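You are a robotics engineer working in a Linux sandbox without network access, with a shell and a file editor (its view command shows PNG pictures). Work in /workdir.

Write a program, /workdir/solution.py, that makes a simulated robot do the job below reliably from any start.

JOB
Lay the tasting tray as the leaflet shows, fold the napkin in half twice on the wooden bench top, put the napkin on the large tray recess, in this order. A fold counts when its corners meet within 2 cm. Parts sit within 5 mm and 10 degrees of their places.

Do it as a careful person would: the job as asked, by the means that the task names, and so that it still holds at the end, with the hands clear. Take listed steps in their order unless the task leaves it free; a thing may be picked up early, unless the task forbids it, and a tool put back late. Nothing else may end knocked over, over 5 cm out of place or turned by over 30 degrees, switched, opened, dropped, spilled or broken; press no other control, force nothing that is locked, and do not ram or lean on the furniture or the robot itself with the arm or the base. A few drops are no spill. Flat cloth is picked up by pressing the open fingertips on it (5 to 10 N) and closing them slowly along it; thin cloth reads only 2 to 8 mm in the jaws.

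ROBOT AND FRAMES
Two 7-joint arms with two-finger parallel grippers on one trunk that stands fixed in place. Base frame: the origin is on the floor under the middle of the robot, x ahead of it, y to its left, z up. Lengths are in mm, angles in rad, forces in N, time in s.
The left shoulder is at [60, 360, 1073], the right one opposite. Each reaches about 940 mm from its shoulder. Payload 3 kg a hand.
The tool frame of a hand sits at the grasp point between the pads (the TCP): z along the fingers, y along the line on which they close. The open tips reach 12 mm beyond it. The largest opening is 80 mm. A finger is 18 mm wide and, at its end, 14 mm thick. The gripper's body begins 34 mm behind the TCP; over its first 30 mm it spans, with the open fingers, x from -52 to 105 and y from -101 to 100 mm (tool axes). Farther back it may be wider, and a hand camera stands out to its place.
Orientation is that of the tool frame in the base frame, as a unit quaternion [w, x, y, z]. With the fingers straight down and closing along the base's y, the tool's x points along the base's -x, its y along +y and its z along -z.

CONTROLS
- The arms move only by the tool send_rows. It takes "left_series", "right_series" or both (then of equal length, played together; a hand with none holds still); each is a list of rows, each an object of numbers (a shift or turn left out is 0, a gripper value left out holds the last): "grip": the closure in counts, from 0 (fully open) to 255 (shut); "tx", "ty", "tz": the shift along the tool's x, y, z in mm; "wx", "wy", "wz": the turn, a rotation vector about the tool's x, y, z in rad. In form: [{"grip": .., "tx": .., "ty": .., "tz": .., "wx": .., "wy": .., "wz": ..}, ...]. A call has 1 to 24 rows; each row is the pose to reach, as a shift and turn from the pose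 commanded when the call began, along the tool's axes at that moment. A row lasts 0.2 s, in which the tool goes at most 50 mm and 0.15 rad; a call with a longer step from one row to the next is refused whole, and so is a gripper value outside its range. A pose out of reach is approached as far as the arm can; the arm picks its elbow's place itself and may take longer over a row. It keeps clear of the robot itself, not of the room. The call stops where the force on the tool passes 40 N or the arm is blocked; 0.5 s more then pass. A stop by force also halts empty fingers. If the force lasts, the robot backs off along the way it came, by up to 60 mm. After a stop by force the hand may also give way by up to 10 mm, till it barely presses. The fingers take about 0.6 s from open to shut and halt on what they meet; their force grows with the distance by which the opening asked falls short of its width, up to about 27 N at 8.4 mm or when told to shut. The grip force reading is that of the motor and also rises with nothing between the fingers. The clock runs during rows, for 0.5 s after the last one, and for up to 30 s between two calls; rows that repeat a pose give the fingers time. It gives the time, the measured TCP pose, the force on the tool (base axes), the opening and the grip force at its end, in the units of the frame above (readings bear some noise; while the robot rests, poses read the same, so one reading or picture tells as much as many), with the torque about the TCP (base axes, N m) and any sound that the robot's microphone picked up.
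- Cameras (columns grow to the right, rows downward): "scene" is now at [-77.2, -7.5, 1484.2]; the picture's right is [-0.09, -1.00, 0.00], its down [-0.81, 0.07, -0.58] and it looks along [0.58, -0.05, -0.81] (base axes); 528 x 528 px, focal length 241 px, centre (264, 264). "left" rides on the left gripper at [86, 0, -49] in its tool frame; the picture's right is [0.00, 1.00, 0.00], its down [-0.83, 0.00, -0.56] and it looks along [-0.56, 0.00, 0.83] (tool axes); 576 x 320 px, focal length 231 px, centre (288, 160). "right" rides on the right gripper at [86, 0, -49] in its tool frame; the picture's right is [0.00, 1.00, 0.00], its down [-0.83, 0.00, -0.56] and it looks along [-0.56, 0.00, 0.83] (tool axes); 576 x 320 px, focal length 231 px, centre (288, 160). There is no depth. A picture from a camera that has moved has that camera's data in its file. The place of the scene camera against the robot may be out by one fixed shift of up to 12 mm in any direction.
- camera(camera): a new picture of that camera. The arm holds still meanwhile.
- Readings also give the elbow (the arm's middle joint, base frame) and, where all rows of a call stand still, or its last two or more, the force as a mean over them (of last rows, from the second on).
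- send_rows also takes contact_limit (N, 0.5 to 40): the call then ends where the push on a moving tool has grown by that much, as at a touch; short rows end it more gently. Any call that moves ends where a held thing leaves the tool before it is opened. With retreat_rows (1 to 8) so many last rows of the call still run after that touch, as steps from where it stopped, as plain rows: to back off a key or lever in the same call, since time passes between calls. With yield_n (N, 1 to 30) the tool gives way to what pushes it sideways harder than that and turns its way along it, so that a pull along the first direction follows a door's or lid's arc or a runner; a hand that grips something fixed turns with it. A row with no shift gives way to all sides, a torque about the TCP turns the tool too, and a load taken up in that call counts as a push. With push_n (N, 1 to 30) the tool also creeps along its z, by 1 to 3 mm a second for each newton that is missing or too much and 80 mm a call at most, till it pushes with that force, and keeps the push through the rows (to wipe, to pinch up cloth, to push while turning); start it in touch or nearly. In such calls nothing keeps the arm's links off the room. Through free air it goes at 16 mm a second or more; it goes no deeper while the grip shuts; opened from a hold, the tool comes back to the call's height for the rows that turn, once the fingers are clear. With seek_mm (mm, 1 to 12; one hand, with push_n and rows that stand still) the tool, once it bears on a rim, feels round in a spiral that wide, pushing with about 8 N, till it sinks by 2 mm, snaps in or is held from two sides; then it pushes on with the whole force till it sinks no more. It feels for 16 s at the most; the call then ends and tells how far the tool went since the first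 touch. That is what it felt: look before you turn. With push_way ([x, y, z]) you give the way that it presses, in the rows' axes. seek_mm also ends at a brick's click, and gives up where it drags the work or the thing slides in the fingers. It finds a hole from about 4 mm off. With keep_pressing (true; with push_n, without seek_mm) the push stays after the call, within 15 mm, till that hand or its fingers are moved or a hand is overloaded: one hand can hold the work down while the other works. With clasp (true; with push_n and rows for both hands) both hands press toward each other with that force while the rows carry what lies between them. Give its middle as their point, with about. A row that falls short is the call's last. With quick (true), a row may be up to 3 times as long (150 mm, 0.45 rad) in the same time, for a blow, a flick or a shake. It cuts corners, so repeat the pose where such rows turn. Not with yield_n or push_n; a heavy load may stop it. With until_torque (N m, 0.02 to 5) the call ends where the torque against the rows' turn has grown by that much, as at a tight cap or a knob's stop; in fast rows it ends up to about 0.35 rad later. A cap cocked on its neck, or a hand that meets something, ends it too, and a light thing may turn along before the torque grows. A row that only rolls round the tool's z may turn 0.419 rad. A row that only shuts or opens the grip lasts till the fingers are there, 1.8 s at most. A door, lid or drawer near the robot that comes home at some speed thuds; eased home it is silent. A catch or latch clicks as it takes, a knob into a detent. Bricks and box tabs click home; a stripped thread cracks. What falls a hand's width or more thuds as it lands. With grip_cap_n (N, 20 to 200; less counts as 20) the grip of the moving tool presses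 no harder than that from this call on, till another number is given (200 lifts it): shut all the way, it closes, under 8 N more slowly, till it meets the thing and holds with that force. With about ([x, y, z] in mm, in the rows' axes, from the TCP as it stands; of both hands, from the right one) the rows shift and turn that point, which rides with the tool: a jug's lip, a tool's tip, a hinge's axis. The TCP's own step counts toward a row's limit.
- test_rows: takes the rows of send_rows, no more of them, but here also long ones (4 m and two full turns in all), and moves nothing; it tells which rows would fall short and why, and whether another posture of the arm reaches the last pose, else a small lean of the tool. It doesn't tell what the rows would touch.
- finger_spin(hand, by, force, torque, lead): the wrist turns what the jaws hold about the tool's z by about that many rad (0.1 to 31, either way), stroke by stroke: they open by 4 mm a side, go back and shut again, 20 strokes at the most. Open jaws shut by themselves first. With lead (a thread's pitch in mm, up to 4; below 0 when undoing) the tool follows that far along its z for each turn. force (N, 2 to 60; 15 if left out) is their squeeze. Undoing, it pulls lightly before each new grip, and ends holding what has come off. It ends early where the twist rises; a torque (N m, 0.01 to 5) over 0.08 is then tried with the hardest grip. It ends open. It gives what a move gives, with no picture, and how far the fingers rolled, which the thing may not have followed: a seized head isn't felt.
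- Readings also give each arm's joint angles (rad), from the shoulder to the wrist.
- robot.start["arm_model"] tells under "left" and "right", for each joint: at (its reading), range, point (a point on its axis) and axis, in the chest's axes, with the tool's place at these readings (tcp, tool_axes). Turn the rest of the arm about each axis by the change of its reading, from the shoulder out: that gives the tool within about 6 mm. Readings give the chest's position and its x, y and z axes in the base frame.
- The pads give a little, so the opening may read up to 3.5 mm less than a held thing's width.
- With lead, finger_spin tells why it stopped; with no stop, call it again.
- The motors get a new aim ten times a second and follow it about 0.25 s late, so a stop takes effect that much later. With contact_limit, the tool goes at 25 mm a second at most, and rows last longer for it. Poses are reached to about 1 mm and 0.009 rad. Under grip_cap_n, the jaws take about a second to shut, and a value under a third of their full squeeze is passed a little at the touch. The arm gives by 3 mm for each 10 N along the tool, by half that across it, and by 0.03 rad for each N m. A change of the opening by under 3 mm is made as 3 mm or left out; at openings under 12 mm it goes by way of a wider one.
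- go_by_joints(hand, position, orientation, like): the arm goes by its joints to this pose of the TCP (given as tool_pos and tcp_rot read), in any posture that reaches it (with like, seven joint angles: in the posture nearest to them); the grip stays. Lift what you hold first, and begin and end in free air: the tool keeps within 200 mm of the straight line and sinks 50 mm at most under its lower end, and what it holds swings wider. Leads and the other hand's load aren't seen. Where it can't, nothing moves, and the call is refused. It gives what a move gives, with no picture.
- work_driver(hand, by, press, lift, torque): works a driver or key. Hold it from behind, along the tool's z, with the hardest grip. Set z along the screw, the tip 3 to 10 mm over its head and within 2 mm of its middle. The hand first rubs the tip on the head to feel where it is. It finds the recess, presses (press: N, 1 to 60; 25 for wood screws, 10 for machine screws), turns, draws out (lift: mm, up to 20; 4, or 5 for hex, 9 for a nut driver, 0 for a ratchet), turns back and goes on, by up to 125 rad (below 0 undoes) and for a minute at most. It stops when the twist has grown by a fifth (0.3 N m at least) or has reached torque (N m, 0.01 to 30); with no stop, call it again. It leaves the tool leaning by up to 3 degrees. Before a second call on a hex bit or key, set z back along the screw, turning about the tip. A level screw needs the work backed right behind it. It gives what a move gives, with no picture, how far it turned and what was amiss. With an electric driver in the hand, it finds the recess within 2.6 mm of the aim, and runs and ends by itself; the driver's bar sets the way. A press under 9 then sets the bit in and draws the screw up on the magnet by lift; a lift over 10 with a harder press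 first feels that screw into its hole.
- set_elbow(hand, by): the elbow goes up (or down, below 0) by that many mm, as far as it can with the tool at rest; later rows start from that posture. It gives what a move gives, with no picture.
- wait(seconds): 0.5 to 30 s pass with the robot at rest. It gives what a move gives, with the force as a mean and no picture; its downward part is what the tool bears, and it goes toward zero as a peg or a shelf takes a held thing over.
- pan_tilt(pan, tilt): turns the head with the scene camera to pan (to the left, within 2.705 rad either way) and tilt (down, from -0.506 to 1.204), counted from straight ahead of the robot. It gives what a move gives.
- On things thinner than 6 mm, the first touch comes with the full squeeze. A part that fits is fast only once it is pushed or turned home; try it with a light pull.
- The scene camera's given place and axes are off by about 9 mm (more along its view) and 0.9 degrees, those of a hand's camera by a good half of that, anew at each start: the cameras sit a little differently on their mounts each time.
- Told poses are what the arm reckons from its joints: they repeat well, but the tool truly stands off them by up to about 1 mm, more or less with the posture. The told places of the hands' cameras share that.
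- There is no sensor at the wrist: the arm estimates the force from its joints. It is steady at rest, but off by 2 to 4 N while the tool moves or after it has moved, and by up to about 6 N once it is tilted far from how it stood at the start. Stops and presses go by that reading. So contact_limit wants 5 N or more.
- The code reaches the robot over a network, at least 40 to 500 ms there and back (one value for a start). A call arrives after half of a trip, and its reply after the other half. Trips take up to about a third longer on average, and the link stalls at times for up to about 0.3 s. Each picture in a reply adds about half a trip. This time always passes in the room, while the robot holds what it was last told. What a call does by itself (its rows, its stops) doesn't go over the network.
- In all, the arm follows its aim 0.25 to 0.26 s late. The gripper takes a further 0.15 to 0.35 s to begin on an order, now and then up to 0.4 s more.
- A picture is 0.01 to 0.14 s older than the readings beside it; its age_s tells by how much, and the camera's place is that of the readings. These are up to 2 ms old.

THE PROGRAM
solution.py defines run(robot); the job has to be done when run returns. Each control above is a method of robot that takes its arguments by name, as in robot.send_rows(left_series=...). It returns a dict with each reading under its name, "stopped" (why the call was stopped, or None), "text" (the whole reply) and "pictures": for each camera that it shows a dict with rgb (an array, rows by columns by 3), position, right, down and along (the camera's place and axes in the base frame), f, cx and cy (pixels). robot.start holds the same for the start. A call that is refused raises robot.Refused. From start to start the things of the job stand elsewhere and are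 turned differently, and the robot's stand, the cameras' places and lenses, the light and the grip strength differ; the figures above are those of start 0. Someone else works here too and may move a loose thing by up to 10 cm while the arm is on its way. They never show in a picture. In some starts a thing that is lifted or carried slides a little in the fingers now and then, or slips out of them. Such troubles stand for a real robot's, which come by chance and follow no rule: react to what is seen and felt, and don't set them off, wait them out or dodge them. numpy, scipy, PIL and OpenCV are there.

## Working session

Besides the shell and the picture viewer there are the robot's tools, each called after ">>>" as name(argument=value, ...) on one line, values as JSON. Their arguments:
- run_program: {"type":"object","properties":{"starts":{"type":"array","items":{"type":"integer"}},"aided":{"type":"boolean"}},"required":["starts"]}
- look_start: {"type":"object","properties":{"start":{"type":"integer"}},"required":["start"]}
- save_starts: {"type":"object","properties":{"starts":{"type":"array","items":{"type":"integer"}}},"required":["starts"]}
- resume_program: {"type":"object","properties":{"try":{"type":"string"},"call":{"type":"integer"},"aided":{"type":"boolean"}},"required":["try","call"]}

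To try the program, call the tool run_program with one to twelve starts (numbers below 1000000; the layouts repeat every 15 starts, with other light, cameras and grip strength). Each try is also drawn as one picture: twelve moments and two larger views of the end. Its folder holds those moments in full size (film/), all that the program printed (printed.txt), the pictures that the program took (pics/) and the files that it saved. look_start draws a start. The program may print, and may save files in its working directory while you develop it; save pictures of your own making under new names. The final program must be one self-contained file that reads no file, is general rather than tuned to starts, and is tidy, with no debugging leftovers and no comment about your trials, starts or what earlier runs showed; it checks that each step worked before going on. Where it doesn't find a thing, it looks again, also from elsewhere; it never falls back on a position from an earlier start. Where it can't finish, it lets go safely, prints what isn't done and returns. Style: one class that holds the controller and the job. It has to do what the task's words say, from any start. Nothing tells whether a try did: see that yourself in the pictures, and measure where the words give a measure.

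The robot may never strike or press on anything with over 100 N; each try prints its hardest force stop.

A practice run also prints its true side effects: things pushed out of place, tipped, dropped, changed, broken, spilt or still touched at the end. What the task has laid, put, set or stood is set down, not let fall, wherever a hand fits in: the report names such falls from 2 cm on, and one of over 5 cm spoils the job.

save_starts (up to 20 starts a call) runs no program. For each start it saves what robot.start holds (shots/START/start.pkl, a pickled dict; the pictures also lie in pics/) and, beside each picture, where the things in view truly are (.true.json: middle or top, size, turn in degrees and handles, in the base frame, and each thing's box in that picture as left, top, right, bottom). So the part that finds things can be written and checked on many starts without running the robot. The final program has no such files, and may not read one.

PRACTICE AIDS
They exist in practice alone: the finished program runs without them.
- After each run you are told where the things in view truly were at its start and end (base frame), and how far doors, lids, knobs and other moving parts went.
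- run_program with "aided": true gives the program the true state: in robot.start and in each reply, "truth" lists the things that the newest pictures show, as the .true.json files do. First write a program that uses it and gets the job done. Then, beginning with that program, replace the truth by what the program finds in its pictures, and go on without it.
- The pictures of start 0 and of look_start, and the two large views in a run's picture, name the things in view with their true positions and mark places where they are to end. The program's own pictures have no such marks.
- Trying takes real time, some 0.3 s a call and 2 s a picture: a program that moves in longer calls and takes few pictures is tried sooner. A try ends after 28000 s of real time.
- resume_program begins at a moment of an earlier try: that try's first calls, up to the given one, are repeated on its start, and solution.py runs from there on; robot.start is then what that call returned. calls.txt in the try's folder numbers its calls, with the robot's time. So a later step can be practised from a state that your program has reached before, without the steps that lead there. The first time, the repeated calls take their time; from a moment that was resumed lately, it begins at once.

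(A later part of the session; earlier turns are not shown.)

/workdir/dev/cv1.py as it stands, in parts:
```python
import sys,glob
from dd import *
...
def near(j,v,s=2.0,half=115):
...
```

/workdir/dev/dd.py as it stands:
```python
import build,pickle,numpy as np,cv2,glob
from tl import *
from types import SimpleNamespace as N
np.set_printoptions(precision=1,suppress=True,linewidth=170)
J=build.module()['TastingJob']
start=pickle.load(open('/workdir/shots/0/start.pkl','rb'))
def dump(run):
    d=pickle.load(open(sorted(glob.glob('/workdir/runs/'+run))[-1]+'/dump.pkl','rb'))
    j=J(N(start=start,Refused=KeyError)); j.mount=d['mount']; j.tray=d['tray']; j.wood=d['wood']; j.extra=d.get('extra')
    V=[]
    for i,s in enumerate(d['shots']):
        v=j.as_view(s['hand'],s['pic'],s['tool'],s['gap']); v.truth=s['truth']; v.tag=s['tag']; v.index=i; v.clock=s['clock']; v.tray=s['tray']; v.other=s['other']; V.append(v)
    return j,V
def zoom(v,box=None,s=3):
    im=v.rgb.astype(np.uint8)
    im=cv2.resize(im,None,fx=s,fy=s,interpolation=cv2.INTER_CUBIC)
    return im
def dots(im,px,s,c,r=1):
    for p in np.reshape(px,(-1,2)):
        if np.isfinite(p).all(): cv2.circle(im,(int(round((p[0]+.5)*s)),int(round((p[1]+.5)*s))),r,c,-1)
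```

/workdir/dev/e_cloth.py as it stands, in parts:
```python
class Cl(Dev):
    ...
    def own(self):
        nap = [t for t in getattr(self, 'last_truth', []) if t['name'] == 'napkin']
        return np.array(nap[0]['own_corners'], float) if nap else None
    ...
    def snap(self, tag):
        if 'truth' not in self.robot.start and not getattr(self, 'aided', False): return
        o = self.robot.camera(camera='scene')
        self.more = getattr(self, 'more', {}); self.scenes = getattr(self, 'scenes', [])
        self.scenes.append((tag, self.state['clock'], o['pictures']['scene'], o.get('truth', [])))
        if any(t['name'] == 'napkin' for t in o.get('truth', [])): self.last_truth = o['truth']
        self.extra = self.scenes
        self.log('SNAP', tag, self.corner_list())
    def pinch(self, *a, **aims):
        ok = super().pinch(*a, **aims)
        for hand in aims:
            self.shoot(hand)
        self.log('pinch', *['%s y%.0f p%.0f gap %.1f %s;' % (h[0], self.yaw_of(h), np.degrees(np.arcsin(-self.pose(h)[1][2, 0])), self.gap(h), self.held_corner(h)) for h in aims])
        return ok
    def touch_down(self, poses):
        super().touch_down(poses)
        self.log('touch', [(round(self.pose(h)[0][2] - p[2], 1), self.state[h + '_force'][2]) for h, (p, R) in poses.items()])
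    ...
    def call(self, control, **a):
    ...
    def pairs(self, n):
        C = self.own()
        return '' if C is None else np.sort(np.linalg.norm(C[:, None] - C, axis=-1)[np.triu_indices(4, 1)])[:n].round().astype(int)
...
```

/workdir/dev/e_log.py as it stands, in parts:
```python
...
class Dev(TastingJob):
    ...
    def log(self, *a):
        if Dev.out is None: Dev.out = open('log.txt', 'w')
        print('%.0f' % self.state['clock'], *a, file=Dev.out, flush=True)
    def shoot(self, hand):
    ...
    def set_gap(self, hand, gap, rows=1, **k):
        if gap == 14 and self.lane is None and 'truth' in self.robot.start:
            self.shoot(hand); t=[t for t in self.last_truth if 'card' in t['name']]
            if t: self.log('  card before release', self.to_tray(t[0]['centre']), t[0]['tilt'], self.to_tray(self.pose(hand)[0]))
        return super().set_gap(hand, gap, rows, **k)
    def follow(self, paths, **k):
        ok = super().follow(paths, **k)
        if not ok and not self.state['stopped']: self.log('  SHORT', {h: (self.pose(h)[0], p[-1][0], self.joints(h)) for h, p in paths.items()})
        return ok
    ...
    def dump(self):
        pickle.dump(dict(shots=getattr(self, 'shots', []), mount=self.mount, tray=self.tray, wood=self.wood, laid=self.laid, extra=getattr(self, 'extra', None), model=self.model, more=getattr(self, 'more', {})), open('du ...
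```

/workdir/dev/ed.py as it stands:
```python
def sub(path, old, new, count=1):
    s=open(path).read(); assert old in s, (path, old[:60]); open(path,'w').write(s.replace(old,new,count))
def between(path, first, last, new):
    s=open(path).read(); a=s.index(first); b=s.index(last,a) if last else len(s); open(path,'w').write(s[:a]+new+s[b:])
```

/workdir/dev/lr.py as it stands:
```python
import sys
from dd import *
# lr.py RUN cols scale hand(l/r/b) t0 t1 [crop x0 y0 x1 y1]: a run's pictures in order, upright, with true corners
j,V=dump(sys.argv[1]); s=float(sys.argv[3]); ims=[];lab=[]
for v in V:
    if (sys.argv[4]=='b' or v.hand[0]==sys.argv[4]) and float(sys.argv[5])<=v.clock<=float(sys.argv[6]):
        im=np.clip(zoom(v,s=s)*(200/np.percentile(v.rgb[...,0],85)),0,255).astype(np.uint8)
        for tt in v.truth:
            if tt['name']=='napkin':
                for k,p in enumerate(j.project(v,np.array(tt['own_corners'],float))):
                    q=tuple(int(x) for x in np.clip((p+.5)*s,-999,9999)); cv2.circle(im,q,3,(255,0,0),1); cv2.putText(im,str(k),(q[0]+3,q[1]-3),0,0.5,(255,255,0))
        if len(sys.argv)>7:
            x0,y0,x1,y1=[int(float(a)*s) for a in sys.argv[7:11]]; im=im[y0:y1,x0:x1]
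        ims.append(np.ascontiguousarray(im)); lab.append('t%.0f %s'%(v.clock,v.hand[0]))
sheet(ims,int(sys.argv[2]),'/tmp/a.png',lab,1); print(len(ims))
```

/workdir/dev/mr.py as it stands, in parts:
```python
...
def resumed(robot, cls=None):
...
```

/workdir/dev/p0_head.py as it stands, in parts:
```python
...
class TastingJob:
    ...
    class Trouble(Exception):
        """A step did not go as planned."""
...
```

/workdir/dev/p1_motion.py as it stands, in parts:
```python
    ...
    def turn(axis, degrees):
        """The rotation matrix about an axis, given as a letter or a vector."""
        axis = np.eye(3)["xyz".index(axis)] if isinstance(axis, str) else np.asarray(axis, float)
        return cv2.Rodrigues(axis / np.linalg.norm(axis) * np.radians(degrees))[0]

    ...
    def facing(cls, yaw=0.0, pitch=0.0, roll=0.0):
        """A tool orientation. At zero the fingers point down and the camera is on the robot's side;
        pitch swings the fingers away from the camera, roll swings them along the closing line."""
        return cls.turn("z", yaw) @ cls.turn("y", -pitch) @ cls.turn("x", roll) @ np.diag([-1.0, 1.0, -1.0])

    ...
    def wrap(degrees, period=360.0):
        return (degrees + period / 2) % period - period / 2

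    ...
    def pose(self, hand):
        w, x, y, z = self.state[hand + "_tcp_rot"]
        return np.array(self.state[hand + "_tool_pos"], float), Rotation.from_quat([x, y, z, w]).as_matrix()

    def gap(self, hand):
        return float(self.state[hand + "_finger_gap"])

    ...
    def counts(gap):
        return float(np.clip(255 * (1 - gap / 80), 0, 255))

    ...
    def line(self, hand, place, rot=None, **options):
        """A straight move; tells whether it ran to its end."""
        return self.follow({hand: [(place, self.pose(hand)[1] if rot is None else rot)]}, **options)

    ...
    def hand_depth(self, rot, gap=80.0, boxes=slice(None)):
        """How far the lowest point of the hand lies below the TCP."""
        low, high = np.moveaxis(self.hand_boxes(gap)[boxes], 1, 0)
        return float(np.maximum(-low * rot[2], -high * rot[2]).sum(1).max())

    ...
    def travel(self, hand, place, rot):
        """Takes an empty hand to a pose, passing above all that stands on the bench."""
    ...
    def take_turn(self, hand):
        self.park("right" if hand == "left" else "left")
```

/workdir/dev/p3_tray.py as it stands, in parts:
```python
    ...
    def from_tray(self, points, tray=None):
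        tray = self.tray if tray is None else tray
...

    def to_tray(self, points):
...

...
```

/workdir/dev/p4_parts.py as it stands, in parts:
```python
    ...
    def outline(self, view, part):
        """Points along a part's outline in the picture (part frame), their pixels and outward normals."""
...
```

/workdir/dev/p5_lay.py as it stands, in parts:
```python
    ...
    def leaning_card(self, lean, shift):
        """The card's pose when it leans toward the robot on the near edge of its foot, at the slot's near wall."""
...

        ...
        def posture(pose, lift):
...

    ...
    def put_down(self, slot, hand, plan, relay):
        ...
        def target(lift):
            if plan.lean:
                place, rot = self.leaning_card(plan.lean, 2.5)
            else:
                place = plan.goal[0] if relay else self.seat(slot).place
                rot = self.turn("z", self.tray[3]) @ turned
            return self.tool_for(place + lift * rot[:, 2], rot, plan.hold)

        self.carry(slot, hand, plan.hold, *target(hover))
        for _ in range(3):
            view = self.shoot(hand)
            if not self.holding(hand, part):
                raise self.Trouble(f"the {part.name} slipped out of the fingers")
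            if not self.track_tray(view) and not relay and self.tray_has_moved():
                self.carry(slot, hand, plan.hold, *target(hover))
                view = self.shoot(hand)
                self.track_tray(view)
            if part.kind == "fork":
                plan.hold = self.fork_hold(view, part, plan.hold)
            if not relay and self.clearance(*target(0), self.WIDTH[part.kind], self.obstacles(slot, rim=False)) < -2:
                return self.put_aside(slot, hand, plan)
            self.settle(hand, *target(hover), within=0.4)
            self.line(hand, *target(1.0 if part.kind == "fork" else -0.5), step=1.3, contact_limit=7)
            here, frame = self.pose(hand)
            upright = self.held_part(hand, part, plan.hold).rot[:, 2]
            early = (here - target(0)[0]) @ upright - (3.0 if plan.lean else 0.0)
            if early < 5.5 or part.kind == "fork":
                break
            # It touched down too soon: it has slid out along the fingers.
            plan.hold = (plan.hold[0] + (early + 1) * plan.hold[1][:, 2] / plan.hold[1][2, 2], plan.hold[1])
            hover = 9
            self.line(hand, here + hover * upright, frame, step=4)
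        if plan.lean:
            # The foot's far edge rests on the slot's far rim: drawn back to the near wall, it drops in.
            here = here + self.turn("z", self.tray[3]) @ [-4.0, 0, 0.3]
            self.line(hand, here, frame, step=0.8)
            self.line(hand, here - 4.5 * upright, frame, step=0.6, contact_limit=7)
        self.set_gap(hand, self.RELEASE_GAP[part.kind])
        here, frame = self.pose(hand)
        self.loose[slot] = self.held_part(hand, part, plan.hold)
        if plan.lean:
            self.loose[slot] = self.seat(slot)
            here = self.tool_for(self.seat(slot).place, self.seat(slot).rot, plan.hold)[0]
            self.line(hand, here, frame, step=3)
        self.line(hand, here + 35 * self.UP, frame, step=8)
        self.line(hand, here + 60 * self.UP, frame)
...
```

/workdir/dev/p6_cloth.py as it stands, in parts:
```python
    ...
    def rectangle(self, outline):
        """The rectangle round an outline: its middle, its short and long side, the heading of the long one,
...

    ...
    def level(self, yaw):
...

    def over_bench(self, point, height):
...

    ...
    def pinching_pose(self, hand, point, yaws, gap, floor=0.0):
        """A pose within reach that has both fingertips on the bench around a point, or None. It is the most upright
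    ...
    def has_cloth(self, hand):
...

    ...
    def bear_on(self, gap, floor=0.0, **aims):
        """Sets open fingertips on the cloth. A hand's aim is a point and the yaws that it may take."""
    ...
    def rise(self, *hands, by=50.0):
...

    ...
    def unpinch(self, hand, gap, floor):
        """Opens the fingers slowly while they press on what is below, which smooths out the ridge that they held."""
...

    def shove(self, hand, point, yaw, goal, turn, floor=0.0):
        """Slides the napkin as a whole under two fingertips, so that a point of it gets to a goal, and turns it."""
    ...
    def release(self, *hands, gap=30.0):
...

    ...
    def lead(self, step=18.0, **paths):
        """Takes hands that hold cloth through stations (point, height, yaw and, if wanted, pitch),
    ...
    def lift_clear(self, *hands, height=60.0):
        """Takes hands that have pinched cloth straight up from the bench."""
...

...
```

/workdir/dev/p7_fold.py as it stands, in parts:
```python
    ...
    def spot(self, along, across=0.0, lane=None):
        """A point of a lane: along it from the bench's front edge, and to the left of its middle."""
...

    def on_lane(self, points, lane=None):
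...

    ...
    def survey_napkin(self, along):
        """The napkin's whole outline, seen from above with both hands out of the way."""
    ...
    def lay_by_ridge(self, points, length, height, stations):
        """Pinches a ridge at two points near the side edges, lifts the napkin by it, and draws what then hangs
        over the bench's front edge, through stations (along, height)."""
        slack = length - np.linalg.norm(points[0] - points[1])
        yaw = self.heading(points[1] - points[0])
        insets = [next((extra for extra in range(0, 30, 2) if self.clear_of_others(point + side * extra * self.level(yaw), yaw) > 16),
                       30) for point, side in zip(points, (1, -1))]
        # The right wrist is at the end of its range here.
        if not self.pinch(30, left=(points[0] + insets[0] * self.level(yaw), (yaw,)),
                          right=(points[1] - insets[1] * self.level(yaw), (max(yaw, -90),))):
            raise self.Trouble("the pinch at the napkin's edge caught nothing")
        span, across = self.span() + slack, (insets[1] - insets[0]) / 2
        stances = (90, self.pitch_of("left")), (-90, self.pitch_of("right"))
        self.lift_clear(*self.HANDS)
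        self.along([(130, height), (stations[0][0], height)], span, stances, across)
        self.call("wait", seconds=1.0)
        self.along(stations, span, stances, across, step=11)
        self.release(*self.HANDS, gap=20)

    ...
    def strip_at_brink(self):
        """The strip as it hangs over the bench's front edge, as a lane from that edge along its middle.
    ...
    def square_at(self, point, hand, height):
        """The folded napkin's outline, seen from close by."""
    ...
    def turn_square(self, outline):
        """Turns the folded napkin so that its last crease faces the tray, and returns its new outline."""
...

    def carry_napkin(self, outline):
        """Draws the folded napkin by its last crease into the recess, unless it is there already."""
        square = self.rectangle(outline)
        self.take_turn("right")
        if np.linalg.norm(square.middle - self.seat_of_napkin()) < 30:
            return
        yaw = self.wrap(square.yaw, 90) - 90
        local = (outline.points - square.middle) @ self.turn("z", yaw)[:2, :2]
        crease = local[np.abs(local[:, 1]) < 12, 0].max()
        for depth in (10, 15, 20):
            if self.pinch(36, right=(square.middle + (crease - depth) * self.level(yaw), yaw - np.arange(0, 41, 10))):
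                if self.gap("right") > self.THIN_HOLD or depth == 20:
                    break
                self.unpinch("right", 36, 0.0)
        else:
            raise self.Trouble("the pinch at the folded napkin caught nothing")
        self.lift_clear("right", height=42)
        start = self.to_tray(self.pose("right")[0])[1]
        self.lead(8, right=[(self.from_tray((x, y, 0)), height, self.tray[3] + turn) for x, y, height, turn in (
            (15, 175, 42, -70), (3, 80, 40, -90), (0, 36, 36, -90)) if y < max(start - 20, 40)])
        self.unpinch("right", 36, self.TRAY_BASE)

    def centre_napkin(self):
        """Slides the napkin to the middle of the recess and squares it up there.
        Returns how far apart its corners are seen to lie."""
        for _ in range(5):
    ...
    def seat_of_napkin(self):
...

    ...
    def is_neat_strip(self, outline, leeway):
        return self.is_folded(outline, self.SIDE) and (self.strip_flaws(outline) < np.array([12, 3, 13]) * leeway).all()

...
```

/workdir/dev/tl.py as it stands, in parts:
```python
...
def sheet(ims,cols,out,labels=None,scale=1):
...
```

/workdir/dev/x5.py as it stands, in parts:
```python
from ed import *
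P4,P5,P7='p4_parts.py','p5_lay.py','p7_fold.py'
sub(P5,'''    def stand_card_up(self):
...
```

```bash
cd /workdir/dev; python3 - <<'EOF'
from ed import *
# card seating
sub('p5_lay.py','place, rot = self.leaning_card(plan.lean, 2.5)','place, rot = self.leaning_card(plan.lean, 2.0)')
sub('p5_lay.py','            self.line(hand, *target(1.0 if part.kind == "fork" else -0.5), step=1.3, contact_limit=7)\n',
 '            pressing = self.line(hand, *target(1.0 if part.kind == "fork" else -0.5), step=1.3, contact_limit=7)\n')
sub('p5_lay.py','''            here = here + self.turn("z", self.tray[3]) @ [-4.0, 0, 0.3]
            self.line(hand, here, frame, step=0.8)
            self.line(hand, here - 4.5 * upright, frame, step=0.6, contact_limit=7)
''','''            eased = here + (1.5 if pressing else 0.3) * upright
            back = eased - 4.6 * self.turn("z", self.tray[3])[:, 0]
            self.follow({hand: [(eased, frame), (back, frame)]}, step=0.8)
            self.line(hand, back - (5.7 if pressing else 4.5) * upright, frame, step=0.6, contact_limit=7)
''')
# pinch retry and single layer
sub('p7_fold.py','''        if not self.pinch(30, left=(points[0] + insets[0] * self.level(yaw), (yaw,)),
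                          right=(points[1] - insets[1] * self.level(yaw), (max(yaw, -90),))):
            raise self.Trouble("the pinch at the napkin's edge caught nothing")
''','''        aims = {"left": (points[0] + insets[0] * self.level(yaw), (yaw,)),
                "right": (points[1] - insets[1] * self.level(yaw), (max(yaw, -90),))}
        if not (self.pinch(30, **aims) or self.pinch(42, **{hand: aims[hand] for hand in aims if not self.has_cloth(hand)})):
            raise self.Trouble("the pinch at the napkin's edge caught nothing")
        if max(map(self.gap, self.HANDS)) > 2 * self.ONE_LAYER:
            raise self.Trouble("the pinch at the napkin's edge caught more than its top layer")
''')
sub('p7_fold.py','np.array([12, 3, 13])','np.array([14, 5, 16])')
sub('p7_fold.py','''        for _ in range(3):
            self.shove("left", middle - 50 * self.level(yaw), yaw - 90,
                       self.spot(self.SIDE / 2 - self.OVERHANG - 50, -15), self.lane.yaw - yaw)
            strip = self.strip_at_brink()
            if abs(self.SIDE - strip.length - self.OVERHANG) < 4 and abs(strip.yaw - self.lane.yaw) < 4:
                return strip
''','''        for attempt in range(3):
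            # Cloth follows a pull better than a push, so the fingers take it ahead of its middle.
            goal = self.SIDE / 2 - self.OVERHANG
            ahead = 50 * np.sign(goal - self.on_lane(middle)[0])
            self.shove("left", middle + ahead * self.level(yaw), yaw - 90, self.spot(goal + ahead, -15), self.lane.yaw - yaw)
            strip = self.strip_at_brink()
            excess = self.SIDE - strip.length - self.OVERHANG
            if -4 - attempt < excess < 6.5 + 3 * attempt and abs(strip.yaw - self.lane.yaw) < 4 + attempt:
                return strip
''')
sub('p7_fold.py','''        start = self.to_tray(self.pose("right")[0])[1]
        self.lead(8, right=[(self.from_tray((x, y, 0)), height, self.tray[3] + turn) for x, y, height, turn in (
            (15, 175, 42, -70), (3, 80, 40, -90), (0, 36, 36, -90)) if y < max(start - 20, 40)])
        self.unpinch("right", 36, self.TRAY_BASE)
''','''        start = self.to_tray(self.pose("right")[0])[1]
        # Both fingertips have to bear on the cloth as they open, so the hand goes no farther out than it can stay upright.
        out = next((x for x in range(0, -40, -5) if self.posture(
            "right", self.from_tray((x + 8, 32, 20)), self.facing(self.tray[3] - 90)) is not None), -40)
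        self.lead(8, right=[(self.from_tray((out + x, y, 0)), height, self.tray[3] + turn) for x, y, height, turn in (
            (15, 175, 42, -70), (3, 80, 40, -90), (0, 32, 36, -90)) if y < max(start - 20, 40)])
        self.unpinch("right", 36, self.TRAY_BASE)
''')
EOF
cat > e_c2.py <<'EOF'


class X(Cl):
    def off(self, tag):
        self.shoot('right'); C = self.own(); C = self.to_tray(C)
        self.log('MARK off', tag, ' '.join('%d,%d,%d' % tuple(c) for c in (C - [*C[0, :2], 0]).round()), 'c0', C[0].round(), self.pairs(6))
    def spread(self, point, yaw, a, b, push=6):
        self.bear_on(a, self.TRAY_BASE, right=(point, (yaw,)))
        rows = [{}] * 3 + [{"grip": self.counts(g)} for g in np.linspace(a, b, 8)] + [{}] * 2
        self.call("send_rows", right_series=rows, push_n=push)
        self.rise('right'); self.off('spread %s %d-%d' % (self.to_tray(np.r_[point[:2], 0])[:2].round(), a, b))


def run(robot):
    j = resumed(robot, X)
    try:
        o = j.turn_square(j.survey_napkin(160))
        j.carry_napkin(o)
        p = j.pose('right')[0]; j.log('MARK lean', j.to_tray(p), np.degrees(np.arccos(-j.pose('right')[1][2, 2])))
        j.off('carried')
        j.square_at(j.seat_of_napkin(), 'right', 12)
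        j.spread(p[:2] + [0, 4], j.tray[3] - 90, 52, 80)
        j.square_at(j.seat_of_napkin(), 'right', 12)
        j.spread(p[:2] + [0, 4], j.tray[3] - 90, 52, 80)
        j.centre_napkin(); j.off('centred')
    except BaseException:
        j.log(traceback.format_exc())
    j.dump()
EOF
grep -n "f2 done" ../runs/057_start31/log.txt | cut -c1-60; python3 mr.py "f2 done" e_c2.py 057_start31
```

```text
180:1352 MARK f2 done seen 3 [ 5  6  8 15 17 18] 293,80,2 29
057_start31 (722, 1352.4, 'camera')
```

>>> resume_program(try="057_start31", call=722, aided=true)

```text
start 31: the program ran to its end; ended at 1477 s after 73 calls; force stops 0; side effects: none; picture: runs/058_start31/film.png
truly, at the start (base frame, mm): tasting tray middle [841.0, -161.0, 747.0], turned -91.0 degrees; flavour card middle [689.0, 195.0, 773.0], turned -77.0 degrees; iced petit four middle [628.0, -145.0, 763.0], turned 91.0 degrees; iced petit four middle [603.0, 19.0, 761.0], turned -89.0 degrees; iced petit four middle [671.0, -231.0, 763.0], turned 85.0 degrees; iced petit four middle [628.0, -48.0, 763.0], turned 78.0 degrees; cake fork middle [594.0, -339.0, 746.0], turned 163.0 degrees; cake fork middle [692.0, -365.0, 746.0], turned 1.0 degrees; napkin middle [769.0, 231.0, 757.0], its own corners [[746.0, 321.0, 742.0], [732.0, 242.0, 749.0], [831.0, 117.0, 741.0], [781.0, 278.0, 761.0]], 25% lying open; wooden bench top top [874.0, 370.0, 740.0], turned -90.0 degrees; large tray recess top [843.0, -59.0, 749.0], turned -91.0 degrees; sample plate middle [654.0, -90.0, 743.0], turned -91.0 degrees; clothes peg middle [642.0, 395.0, 748.0], turned -10.0 degrees
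truly, at the end (base frame, mm): tasting tray middle [841.0, -161.0, 747.0], turned -91.0 degrees; flavour card middle [919.0, -262.0, 782.0], turned -91.0 degrees; iced petit four middle [854.0, -205.0, 766.0], turned 89.0 degrees; iced petit four middle [853.0, -271.0, 767.0], turned 180.0 degrees; iced petit four middle [783.0, -204.0, 766.0], turned 90.0 degrees; iced petit four middle [782.0, -269.0, 766.0], turned 89.0 degrees; cake fork middle [816.0, -319.0, 755.0], turned -91.0 degrees; cake fork middle [817.0, -353.0, 755.0], turned -91.0 degrees; napkin middle [845.0, -57.0, 752.0], its own corners [[775.0, 26.0, 751.0], [772.0, 27.0, 755.0], [759.0, -3.0, 751.0], [789.0, 28.0, 750.0]], 26% lying open; wooden bench top top [874.0, 370.0, 740.0], turned -90.0 degrees; large tray recess top [843.0, -59.0, 749.0], turned -91.0 degrees; sample plate middle [654.0, -90.0, 743.0], turned -91.0 degrees; leaflet middle [1085.0, -53.0, 873.0], turned -90.0 degrees; clothes peg middle [642.0, 398.0, 748.0], turned -12.0 degrees
```

```bash
cd /workdir/dev; grep -v elbow ../runs/058_start31/log.txt | cut -c1-170; cat > cv2_.py <<'EOF'
import sys
from cv1 import *
j,V=dump(sys.argv[1]); ims=[];lab=[]
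for v in V:
    if any(t['name']=='napkin' for t in v.truth) and re.search(sys.argv[4],v.tag):
        ims.append(near(j,v,float(sys.argv[3]))); lab.append('t%.0f %s'%(v.clock,v.tag[:24]))
sheet(ims,int(sys.argv[2]),'/tmp/a.png',lab,1)
EOF
sed -i 's/^import sys$/import sys,re/' cv2_.py; python3 cv2_.py 058_start31 4 1.5 'square_at|pinch|off'
```

```text
1364 touch [(np.float64(4.2), 0.2)]
1376 MARK square [-165.  236.] -0 162x158 [ 5  7  8 14 17 17]
1376 STEP carry_napkin
1391 touch [(np.float64(6.3), 1.2)]
1395 pinch r y-91 p-0 gap 1.7 c2@154;
1413 touch [(np.float64(4.0), 1.5)]
1418 MARK lean [-24.4  33.   61.3] 0.22905400615520657
1418 MARK off carried 0,0,3 -2,2,7 -14,-23,4 14,-1,2 c0 [-70. 197.   3.] [ 5 14 17 27 28 36]
1424 MARK square [-14.  -4.] -12 168x165 [ 5 14 17 27 28 36]
1434 touch [(np.float64(3.8), 0.7)]
1439 MARK off spread [-26.  37.] 52-80 0,0,3 -2,2,7 -17,-23,4 14,-1,2 c0 [-71. 194.   3.] [ 5 14 17 29 29 38]
1444 MARK square [-12.  -4.] -10 170x166 [ 5 14 17 29 29 38]
1454 touch [(np.float64(4.0), 0.4)]
1459 MARK off spread [-26.  37.] 52-80 0,0,3 -2,1,7 -21,-26,3 14,-1,2 c0 [-71. 194.   3.] [ 5 14 17 33 33 43]
1464 MARK square [-13.  -4.] -10 174x167 [ 5 14 17 33 33 43]
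1464 MARK folded 155 True 174x167 fill 0.89 [ 5 14 17 33 33 43] 225,-180,11 223,-179,15 204,-206,11 239,-181,10
1471 touch [(np.float64(3.6), 0.8)]
1477 MARK square [ 2. -0.] -1 175x167 [ 5 14 18 33 33 43]
1477 MARK folded 155 True 175x167 fill 0.88 [ 5 14 18 33 33 43] 226,-187,11 223,-186,15 210,-216,11 240,-185,10
1477 MARK centred notch 34 [ 5 14 18 33 33 43]
1477 MARK off centred 0,0,3 -3,1,7 -16,-29,3 14,2,2 c0 [-70. 187.   3.] [ 5 14 18 33 33 43]
```

View /tmp/a.png

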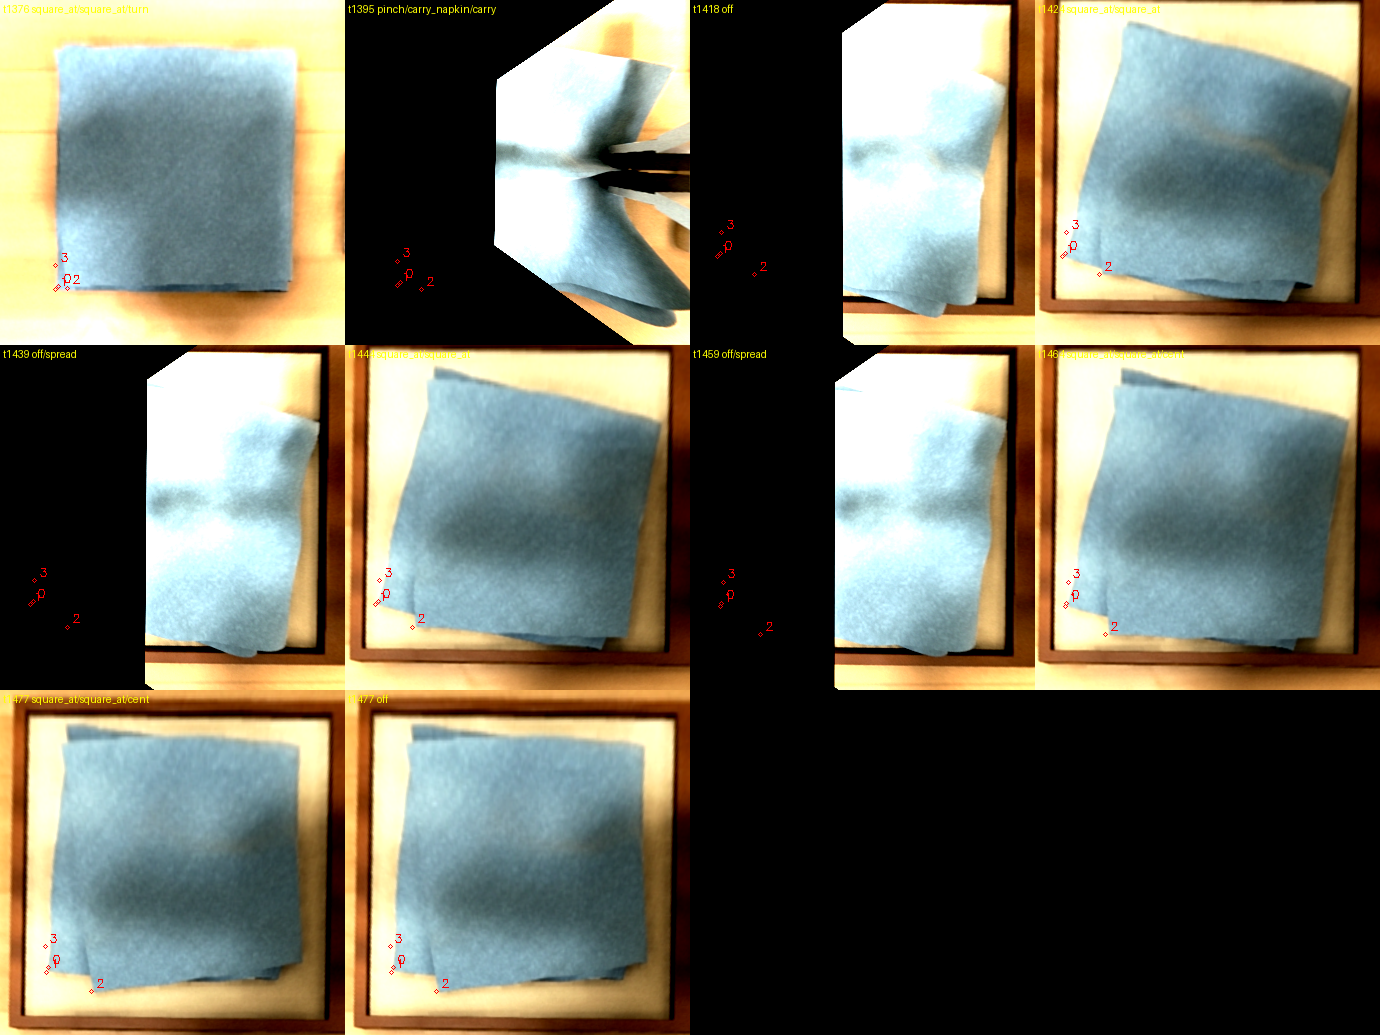

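```bash
cd /workdir/dev
cat > e_c3.py <<'EOF'


class X(Cl):
    def off(self, tag):
        v = self.shoot('right'); C = self.to_tray(self.own())
        mid = self.to_tray([t for t in self.last_truth if t['name'] == 'napkin'][0]['centre'])
        self.log('MARK off', tag, ' '.join('%d,%d,%d' % tuple(c) for c in (C - [*C[0, :2], 0]).round()), 'c0', C[0].round(), 'mid', mid.round(), self.pairs(6))
    def drag(self, outline, path, gap=36, depth=10, first=42):
        square = self.rectangle(outline)
        self.take_turn("right")
        yaw = self.wrap(square.yaw - self.normal, 90) + self.normal
        local = (outline.points - square.middle) @ self.turn("z", yaw)[:2, :2]
        crease = local[np.abs(local[:, 1]) < 12, 0].max()
        self.pinch(gap, right=(square.middle + (crease - depth) * self.level(yaw), yaw - np.arange(0, 41, 10)))
        self.off('pinched at %s' % self.to_tray(self.pose('right')[0]).round())
        self.lift_clear("right", height=first); self.off('lifted')
        for x, y, height, turn in path:
            self.lead(8, right=[(self.from_tray((x, y, 0)), height, self.tray[3] + turn)]); self.off('%d,%d' % (x, y))
            self.snap('drag')
        self.unpinch("right", gap, self.TRAY_BASE); self.off('open')


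def run(robot):
    j = resumed(robot, X)
    try:
        exec(VARIANT)
        j.square_at(j.seat_of_napkin(), 'right', 12)
    except BaseException:
        j.log(traceback.format_exc())
    j.dump()
EOF
cat > var.sh <<'EOF'
#!/bin/bash
# var.sh: variant code on stdin
python3 - "$(cat)" <<'PY'
import sys
open('e_tmp.py','w').write(open('e_c3.py').read()+'\nVARIANT = %r\n'%sys.argv[1])
PY
python3 mr.py x e_tmp.py 057_start31@722
EOF
chmod +x var.sh; ./var.sh <<'EOF'
o = j.turn_square(j.survey_napkin(160)); j.normal = -90
j.drag(o, [(-110, 238, 80, -75), (-55, 205, 80, -70), (-9, 165, 75, -75), (-18, 90, 55, -90), (-24, 32, 36, -90)], first=70)
EOF
```

```text
057_start31 (722, 1352.4, 'camera')
```

>>> resume_program(try="057_start31", call=722, aided=true)

```text
start 31: the program ran to its end; ended at 1430 s after 54 calls; force stops 0; side effects: none; picture: runs/059_start31/film.png
truly, at the start (base frame, mm): tasting tray middle [841.0, -161.0, 747.0], turned -91.0 degrees; flavour card middle [689.0, 195.0, 773.0], turned -77.0 degrees; iced petit four middle [628.0, -145.0, 763.0], turned 91.0 degrees; iced petit four middle [603.0, 19.0, 761.0], turned -89.0 degrees; iced petit four middle [671.0, -231.0, 763.0], turned 85.0 degrees; iced petit four middle [628.0, -48.0, 763.0], turned 78.0 degrees; cake fork middle [594.0, -339.0, 746.0], turned 163.0 degrees; cake fork middle [692.0, -365.0, 746.0], turned 1.0 degrees; napkin middle [769.0, 231.0, 757.0], its own corners [[746.0, 321.0, 742.0], [732.0, 242.0, 749.0], [831.0, 117.0, 741.0], [781.0, 278.0, 761.0]], 25% lying open; wooden bench top top [874.0, 370.0, 740.0], turned -90.0 degrees; large tray recess top [843.0, -59.0, 749.0], turned -91.0 degrees; sample plate middle [654.0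, -90.0, 743.0], turned -91.0 degrees; clothes peg middle [642.0, 395.0, 748.0], turned -10.0 degrees
truly, at the end (base frame, mm): tasting tray middle [841.0, -161.0, 747.0], turned -91.0 degrees; flavour card middle [919.0, -262.0, 782.0], turned -91.0 degrees; iced petit four middle [854.0, -205.0, 766.0], turned 89.0 degrees; iced petit four middle [853.0, -271.0, 767.0], turned 180.0 degrees; iced petit four middle [783.0, -204.0, 766.0], turned 90.0 degrees; iced petit four middle [782.0, -269.0, 766.0], turned 89.0 degrees; cake fork middle [816.0, -319.0, 755.0], turned -91.0 degrees; cake fork middle [817.0, -353.0, 755.0], turned -91.0 degrees; napkin middle [827.0, -61.0, 752.0], its own corners [[767.0, 30.0, 751.0], [765.0, 32.0, 755.0], [758.0, 12.0, 753.0], [781.0, 29.0, 750.0]], 26% lying open; wooden bench top top [874.0, 370.0, 740.0], turned -90.0 degrees; large tray recess top [843.0, -59.0, 749.0], turned -91.0 degrees; sample plate middle [654.0, -90.0, 743.0], turned -91.0 degrees; leaflet middle [1085.0, -53.0, 873.0], turned -90.0 degrees; clothes peg middle [642.0, 398.0, 748.0], turned -12.0 degrees
```

```bash
cd /workdir/dev; grep -E "MARK|pinch|Error|Trouble" ../runs/059_start31/log.txt | cut -c1-170; python3 lr.py 059_start31 4 0.6 r 1390 1500
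```

```text
1376 MARK square [-165.  236.] -1 162x158 [ 5  6  7 14 17 17]
1395 pinch r y-91 p-0 gap 1.7 c2@154;
1395 MARK off pinched at [-165.  270.    7.] 0,0,-6 -2,2,-2 -5,-14,-4 14,2,-7 c0 [-240.  416.   -6.] mid [-167.  336.   -4.] [ 5 14 15 16 17 25]
1398 MARK off lifted 0,0,-6 -2,1,-2 -4,-20,-4 14,2,-7 c0 [-237.  403.   -6.] mid [-167.  326.    8.] [ 5 14 17 20 21 29]
1402 MARK off -110,238 0,0,-6 -3,1,-2 7,-24,-6 12,9,-7 c0 [-224.  322.   -6.] mid [-129.  285.   13.] [ 5 15 18 25 27 33]
1406 MARK off -55,205 0,0,-6 -2,0,-2 16,-26,-4 11,10,-7 c0 [-182.  270.   -6.] mid [-82. 248.  13.] [ 4 15 17 31 32 36]
1409 MARK off -9,165 0,0,-7 -3,1,-3 14,-24,9 11,9,-7 c0 [-132.  240.   -7.] mid [-32. 213.  14.] [ 5 14 17 32 33 37]
1412 MARK off -18,90 0,0,6 -2,1,10 -1,-31,9 13,1,3 c0 [-97. 232.   6.] mid [-22. 155.  11.] [ 5 13 17 31 32 35]
1414 MARK off -24,32 0,0,3 -2,2,7 -9,-27,5 14,-1,2 c0 [-76. 193.   3.] mid [-18. 100.   6.] [ 5 14 17 29 30 35]
1424 MARK off open 0,0,3 -2,2,7 -9,-18,5 14,-1,2 c0 [-76. 192.   3.] mid [-15. 101.   4.] [ 5 14 17 20 21 29]
1430 MARK square [-14.  -3.] -10 166x160 [ 5 14 17 20 21 29]
10
```

View /tmp/a.png

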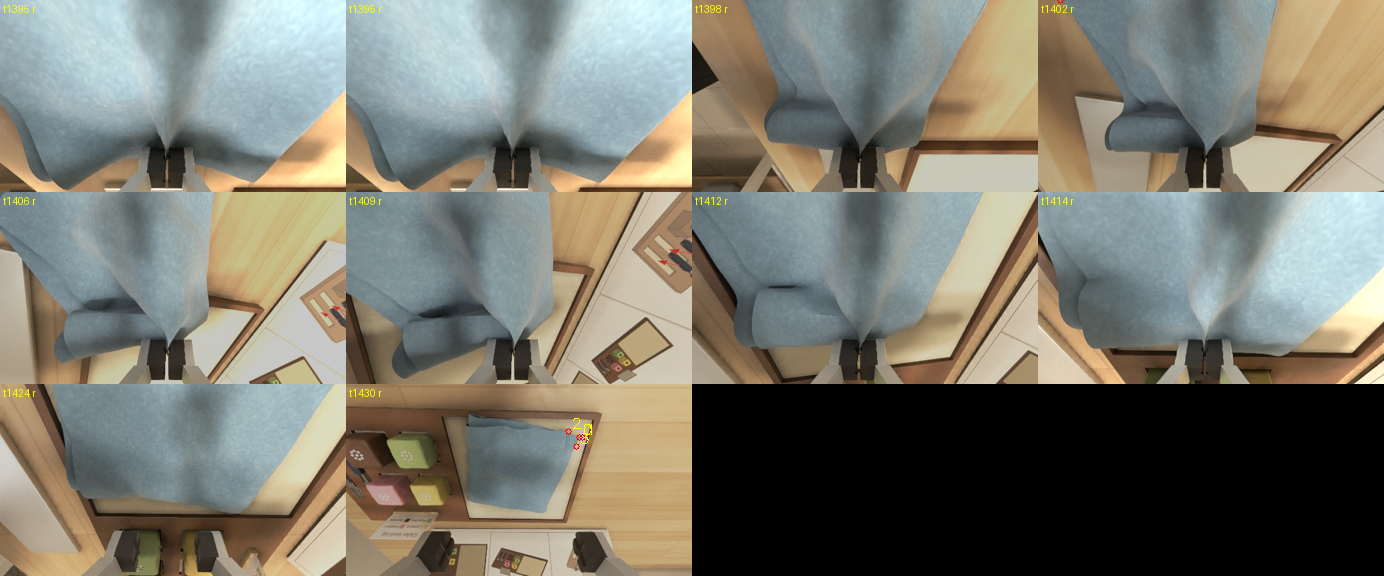

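```bash
cd /workdir/dev; cat >> e_c3.py <<'EOF'


def across(j, outline, path, gap=40, inside=16, roll=8, push=7, first=45, open_gap=30):
    square = j.rectangle(outline)
    j.take_turn("right")
    yaw = j.wrap(square.yaw - j.normal, 90) + j.normal
    local = (outline.points - square.middle) @ j.turn("z", yaw)[:2, :2]
    crease = local[np.abs(local[:, 1]) < 12, 0].max()
    point = square.middle + (crease - inside) * j.level(yaw)
    place, rot = j.pinching_pose('right', point, (yaw + 90,), gap)
    rot = rot @ j.turn('x', -roll)
    j.log('MARK tips dz', (rot[2, 1] * gap), 'y axis', rot[:, 1])
    place = j.over_bench(point, j.hand_depth(rot, gap, slice(2, None))) - rot[:, 2] * [12, 12, 0]
    j.set_gap('right', gap); j.travel('right', place + 50 * j.UP, rot); j.touch_down({'right': (place, rot)})
    j.shoot('right')
    rows = [{}] * 2 + [{"grip": j.counts(g)} for g in np.linspace(gap, 0, int(gap / 5) + 1)]
    j.call("send_rows", right_series=rows, push_n=push)
    j.off('pinched gap %.1f at %s' % (j.gap('right'), j.to_tray(j.pose('right')[0]).round()))
    if not j.has_cloth('right'): return
    j.lift_clear("right", height=first); j.off('lifted')
    for x, y, height, turn in path:
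        j.lead(8, right=[(j.from_tray((x, y, 0)), height, j.tray[3] + turn + 90)]); j.off('%d,%d' % (x, y))
    j.release('right', gap=open_gap); j.off('open')
EOF
./var.sh <<'EOF'
o = j.turn_square(j.survey_napkin(160)); j.normal = -90
across(j, o, [(-110, 238, 55, -70), (-9, 165, 55, -70), (-3, 90, 45, -90), (0, 30, 28, -90)])
EOF
```

```text
057_start31 (722, 1352.4, 'camera')
```

>>> resume_program(try="057_start31", call=722, aided=true)

```text
start 31: the program ran to its end; ended at 1421 s after 39 calls; force stops 0; side effects: none; picture: runs/060_start31/film.png
truly, at the start (base frame, mm): tasting tray middle [841.0, -161.0, 747.0], turned -91.0 degrees; flavour card middle [689.0, 195.0, 773.0], turned -77.0 degrees; iced petit four middle [628.0, -145.0, 763.0], turned 91.0 degrees; iced petit four middle [603.0, 19.0, 761.0], turned -89.0 degrees; iced petit four middle [671.0, -231.0, 763.0], turned 85.0 degrees; iced petit four middle [628.0, -48.0, 763.0], turned 78.0 degrees; cake fork middle [594.0, -339.0, 746.0], turned 163.0 degrees; cake fork middle [692.0, -365.0, 746.0], turned 1.0 degrees; napkin middle [769.0, 231.0, 757.0], its own corners [[746.0, 321.0, 742.0], [732.0, 242.0, 749.0], [831.0, 117.0, 741.0], [781.0, 278.0, 761.0]], 25% lying open; wooden bench top top [874.0, 370.0, 740.0], turned -90.0 degrees; large tray recess top [843.0, -59.0, 749.0], turned -91.0 degrees; sample plate middle [654.0, -90.0, 743.0], turned -91.0 degrees; clothes peg middle [642.0, 395.0, 748.0], turned -10.0 degrees
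truly, at the end (base frame, mm): tasting tray middle [841.0, -161.0, 747.0], turned -91.0 degrees; flavour card middle [918.0, -262.0, 782.0], turned -91.0 degrees; iced petit four middle [854.0, -205.0, 766.0], turned 89.0 degrees; iced petit four middle [853.0, -271.0, 767.0], turned 180.0 degrees; iced petit four middle [783.0, -204.0, 766.0], turned 90.0 degrees; iced petit four middle [782.0, -269.0, 766.0], turned 89.0 degrees; cake fork middle [816.0, -319.0, 755.0], turned -91.0 degrees; cake fork middle [817.0, -353.0, 755.0], turned -91.0 degrees; napkin middle [851.0, -72.0, 753.0], its own corners [[783.0, 20.0, 752.0], [780.0, 1.0, 756.0], [778.0, -7.0, 754.0], [798.0, 23.0, 750.0]], 26% lying open; wooden bench top top [874.0, 370.0, 740.0], turned -90.0 degrees; large tray recess top [843.0, -59.0, 749.0], turned -91.0 degrees; sample plate middle [654.0, -90.0, 743.0], turned -91.0 degrees; leaflet middle [1085.0, -53.0, 873.0], turned -90.0 degrees; clothes peg middle [642.0, 398.0, 748.0], turned -12.0 degrees
```

```bash
cd /workdir/dev; grep -E "MARK|pinch|Error|Trouble" ../runs/060_start31/log.txt | cut -c1-170; python3 lr.py 060_start31 4 0.6 r 1385 1500
```

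```text
1376 MARK square [-165.  236.] -1 162x158 [ 5  7  8 14 17 17]
1379 MARK tips dz 5.566924038402617 y axis [0.  1.  0.1]
1398 MARK off pinched gap 7.7 at [-165.  276.    7.] 0,0,-6 -2,-5,-2 -1,-14,-3 14,3,-7 c0 [-244.  415.   -6.] mid [-167.  338.   -4.] [ 7  9 14 14 19 23]
1400 MARK off lifted 0,0,-6 -2,-13,-1 -2,-22,-3 14,3,-7 c0 [-244.  411.   -6.] mid [-168.  332.    0.] [ 9 14 14 22 23 30]
1403 MARK off -110,238 0,0,-6 3,-13,-1 5,-21,-3 12,8,-7 c0 [-224.  333.   -6.] mid [-126.  287.    5.] [ 8 14 14 22 24 30]
1407 MARK off -9,165 0,0,-6 2,-13,-2 5,-21,-2 13,7,-7 c0 [-113.  268.   -6.] mid [-17. 218.  10.] [ 9 14 15 22 23 30]
1410 MARK off -3,90 0,0,9 -2,-16,13 -3,-24,10 14,3,4 c0 [-72. 230.   9.] mid [  3. 147.   9.] [ 9 15 17 24 26 32]
1413 MARK off 0,30 0,0,4 -3,-20,8 -5,-28,6 14,3,2 c0 [-60. 183.   4.] mid [ 9. 94.  5.] [ 8 14 21 29 29 37]
1417 MARK off open 0,0,4 -3,-19,8 -5,-27,6 15,3,2 c0 [-60. 182.   4.] mid [ 9. 91.  5.] [ 8 15 20 28 29 36]
1420 MARK square [15. -9.] -3 170x169 [ 8 15 20 28 29 36]
9
```

View /tmp/a.png

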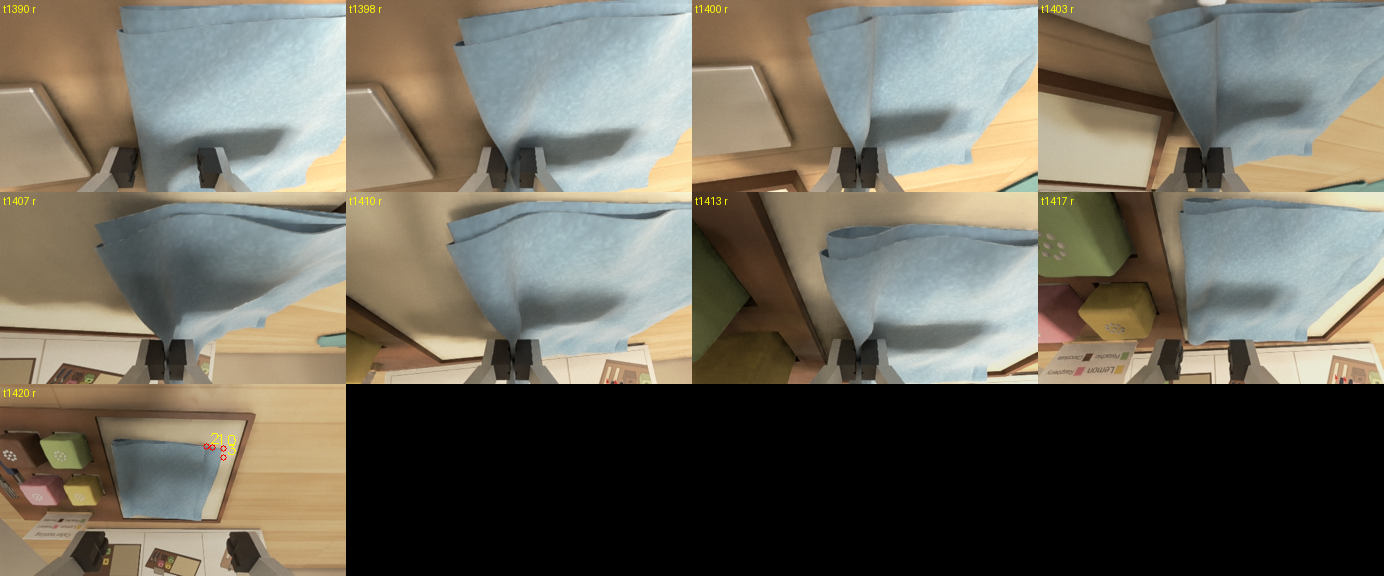

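```bash
cd /workdir/dev; ./var.sh <<'EOF'
o = j.turn_square(j.survey_napkin(160)); j.normal = -90
j.drag(o, [(-110, 238, 60, -70), (-9, 165, 60, -70), (-18, 90, 50, -90), (-24, 28, 36, -90)], first=50, depth=4, gap=40)
EOF
```

```text
057_start31 (722, 1352.4, 'camera')
```

>>> resume_program(try="057_start31", call=722, aided=true)

```text
start 31: the program ran to its end; ended at 1427 s after 51 calls; force stops 0; side effects: none; picture: runs/061_start31/film.png
truly, at the start (base frame, mm): tasting tray middle [841.0, -161.0, 747.0], turned -91.0 degrees; flavour card middle [689.0, 195.0, 773.0], turned -77.0 degrees; iced petit four middle [628.0, -145.0, 763.0], turned 91.0 degrees; iced petit four middle [603.0, 19.0, 761.0], turned -89.0 degrees; iced petit four middle [671.0, -231.0, 763.0], turned 85.0 degrees; iced petit four middle [628.0, -48.0, 763.0], turned 78.0 degrees; cake fork middle [594.0, -339.0, 746.0], turned 163.0 degrees; cake fork middle [692.0, -365.0, 746.0], turned 1.0 degrees; napkin middle [769.0, 231.0, 757.0], its own corners [[746.0, 321.0, 742.0], [732.0, 242.0, 749.0], [831.0, 117.0, 741.0], [781.0, 278.0, 761.0]], 25% lying open; wooden bench top top [874.0, 370.0, 740.0], turned -90.0 degrees; large tray recess top [843.0, -59.0, 749.0], turned -91.0 degrees; sample plate middle [654.0, -90.0, 743.0], turned -91.0 degrees; clothes peg middle [642.0, 395.0, 748.0], turned -10.0 degrees
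truly, at the end (base frame, mm): tasting tray middle [841.0, -161.0, 747.0], turned -91.0 degrees; flavour card middle [919.0, -262.0, 782.0], turned -91.0 degrees; iced petit four middle [854.0, -205.0, 766.0], turned 89.0 degrees; iced petit four middle [853.0, -271.0, 767.0], turned 180.0 degrees; iced petit four middle [783.0, -204.0, 766.0], turned 90.0 degrees; iced petit four middle [782.0, -269.0, 766.0], turned 89.0 degrees; cake fork middle [816.0, -319.0, 755.0], turned -91.0 degrees; cake fork middle [817.0, -353.0, 755.0], turned -91.0 degrees; napkin middle [835.0, -58.0, 752.0], its own corners [[778.0, 35.0, 751.0], [776.0, 36.0, 755.0], [758.0, 8.0, 751.0], [792.0, 34.0, 750.0]], 26% lying open; wooden bench top top [874.0, 370.0, 740.0], turned -90.0 degrees; large tray recess top [843.0, -59.0, 749.0], turned -91.0 degrees; sample plate middle [654.0, -90.0, 743.0], turned -91.0 degrees; leaflet middle [1085.0, -53.0, 873.0], turned -90.0 degrees; clothes peg middle [642.0, 398.0, 748.0], turned -12.0 degrees
```

```bash
cd /workdir/dev; grep -E "MARK|pinch|Error|Trouble" ../runs/061_start31/log.txt | cut -c1-170; python3 lr.py 061_start31 4 0.6 r 1385 1500
```

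```text
1376 MARK square [-165.  235.] -0 163x158 [ 5  6  8 14 17 17]
1394 pinch r y-91 p-0 gap 1.8 c2@158;
1394 MARK off pinched at [-164.  264.    7.] 0,0,-6 -2,2,-3 -7,-16,-4 14,2,-7 c0 [-241.  414.   -6.] mid [-167.  336.   -4.] [ 4 14 16 18 19 28]
1397 MARK off lifted 0,0,-6 -2,1,-3 -8,-23,-5 14,1,-7 c0 [-239.  414.   -6.] mid [-168.  332.    2.] [ 4 14 16 24 25 33]
1400 MARK off -110,238 0,0,-6 -3,1,-2 3,-24,-4 12,8,-7 c0 [-230.  342.   -6.] mid [-135.  299.    5.] [ 5 14 17 24 26 33]
1406 MARK off -9,165 0,0,-7 -3,1,-4 7,-35,2 11,8,-7 c0 [-141.  259.   -7.] mid [-40. 224.   8.] [ 4 14 16 37 38 44]
1409 MARK off -18,90 0,0,-2 -3,2,2 -11,-33,11 13,-1,-7 c0 [-99. 239.  -2.] mid [-26. 162.   9.] [ 5 14 19 37 37 44]
1412 MARK off -24,28 0,0,3 -2,1,7 -19,-33,4 14,-2,2 c0 [-73. 198.   3.] mid [-18. 102.   7.] [ 5 14 17 38 38 45]
1422 MARK off open 0,0,3 -2,1,7 -20,-27,3 14,-1,2 c0 [-65. 197.   3.] mid [ -7. 104.   4.] [ 5 14 17 34 34 43]
1427 MARK square [-9. -1.] -10 174x166 [ 5 14 17 34 34 43]
9
```

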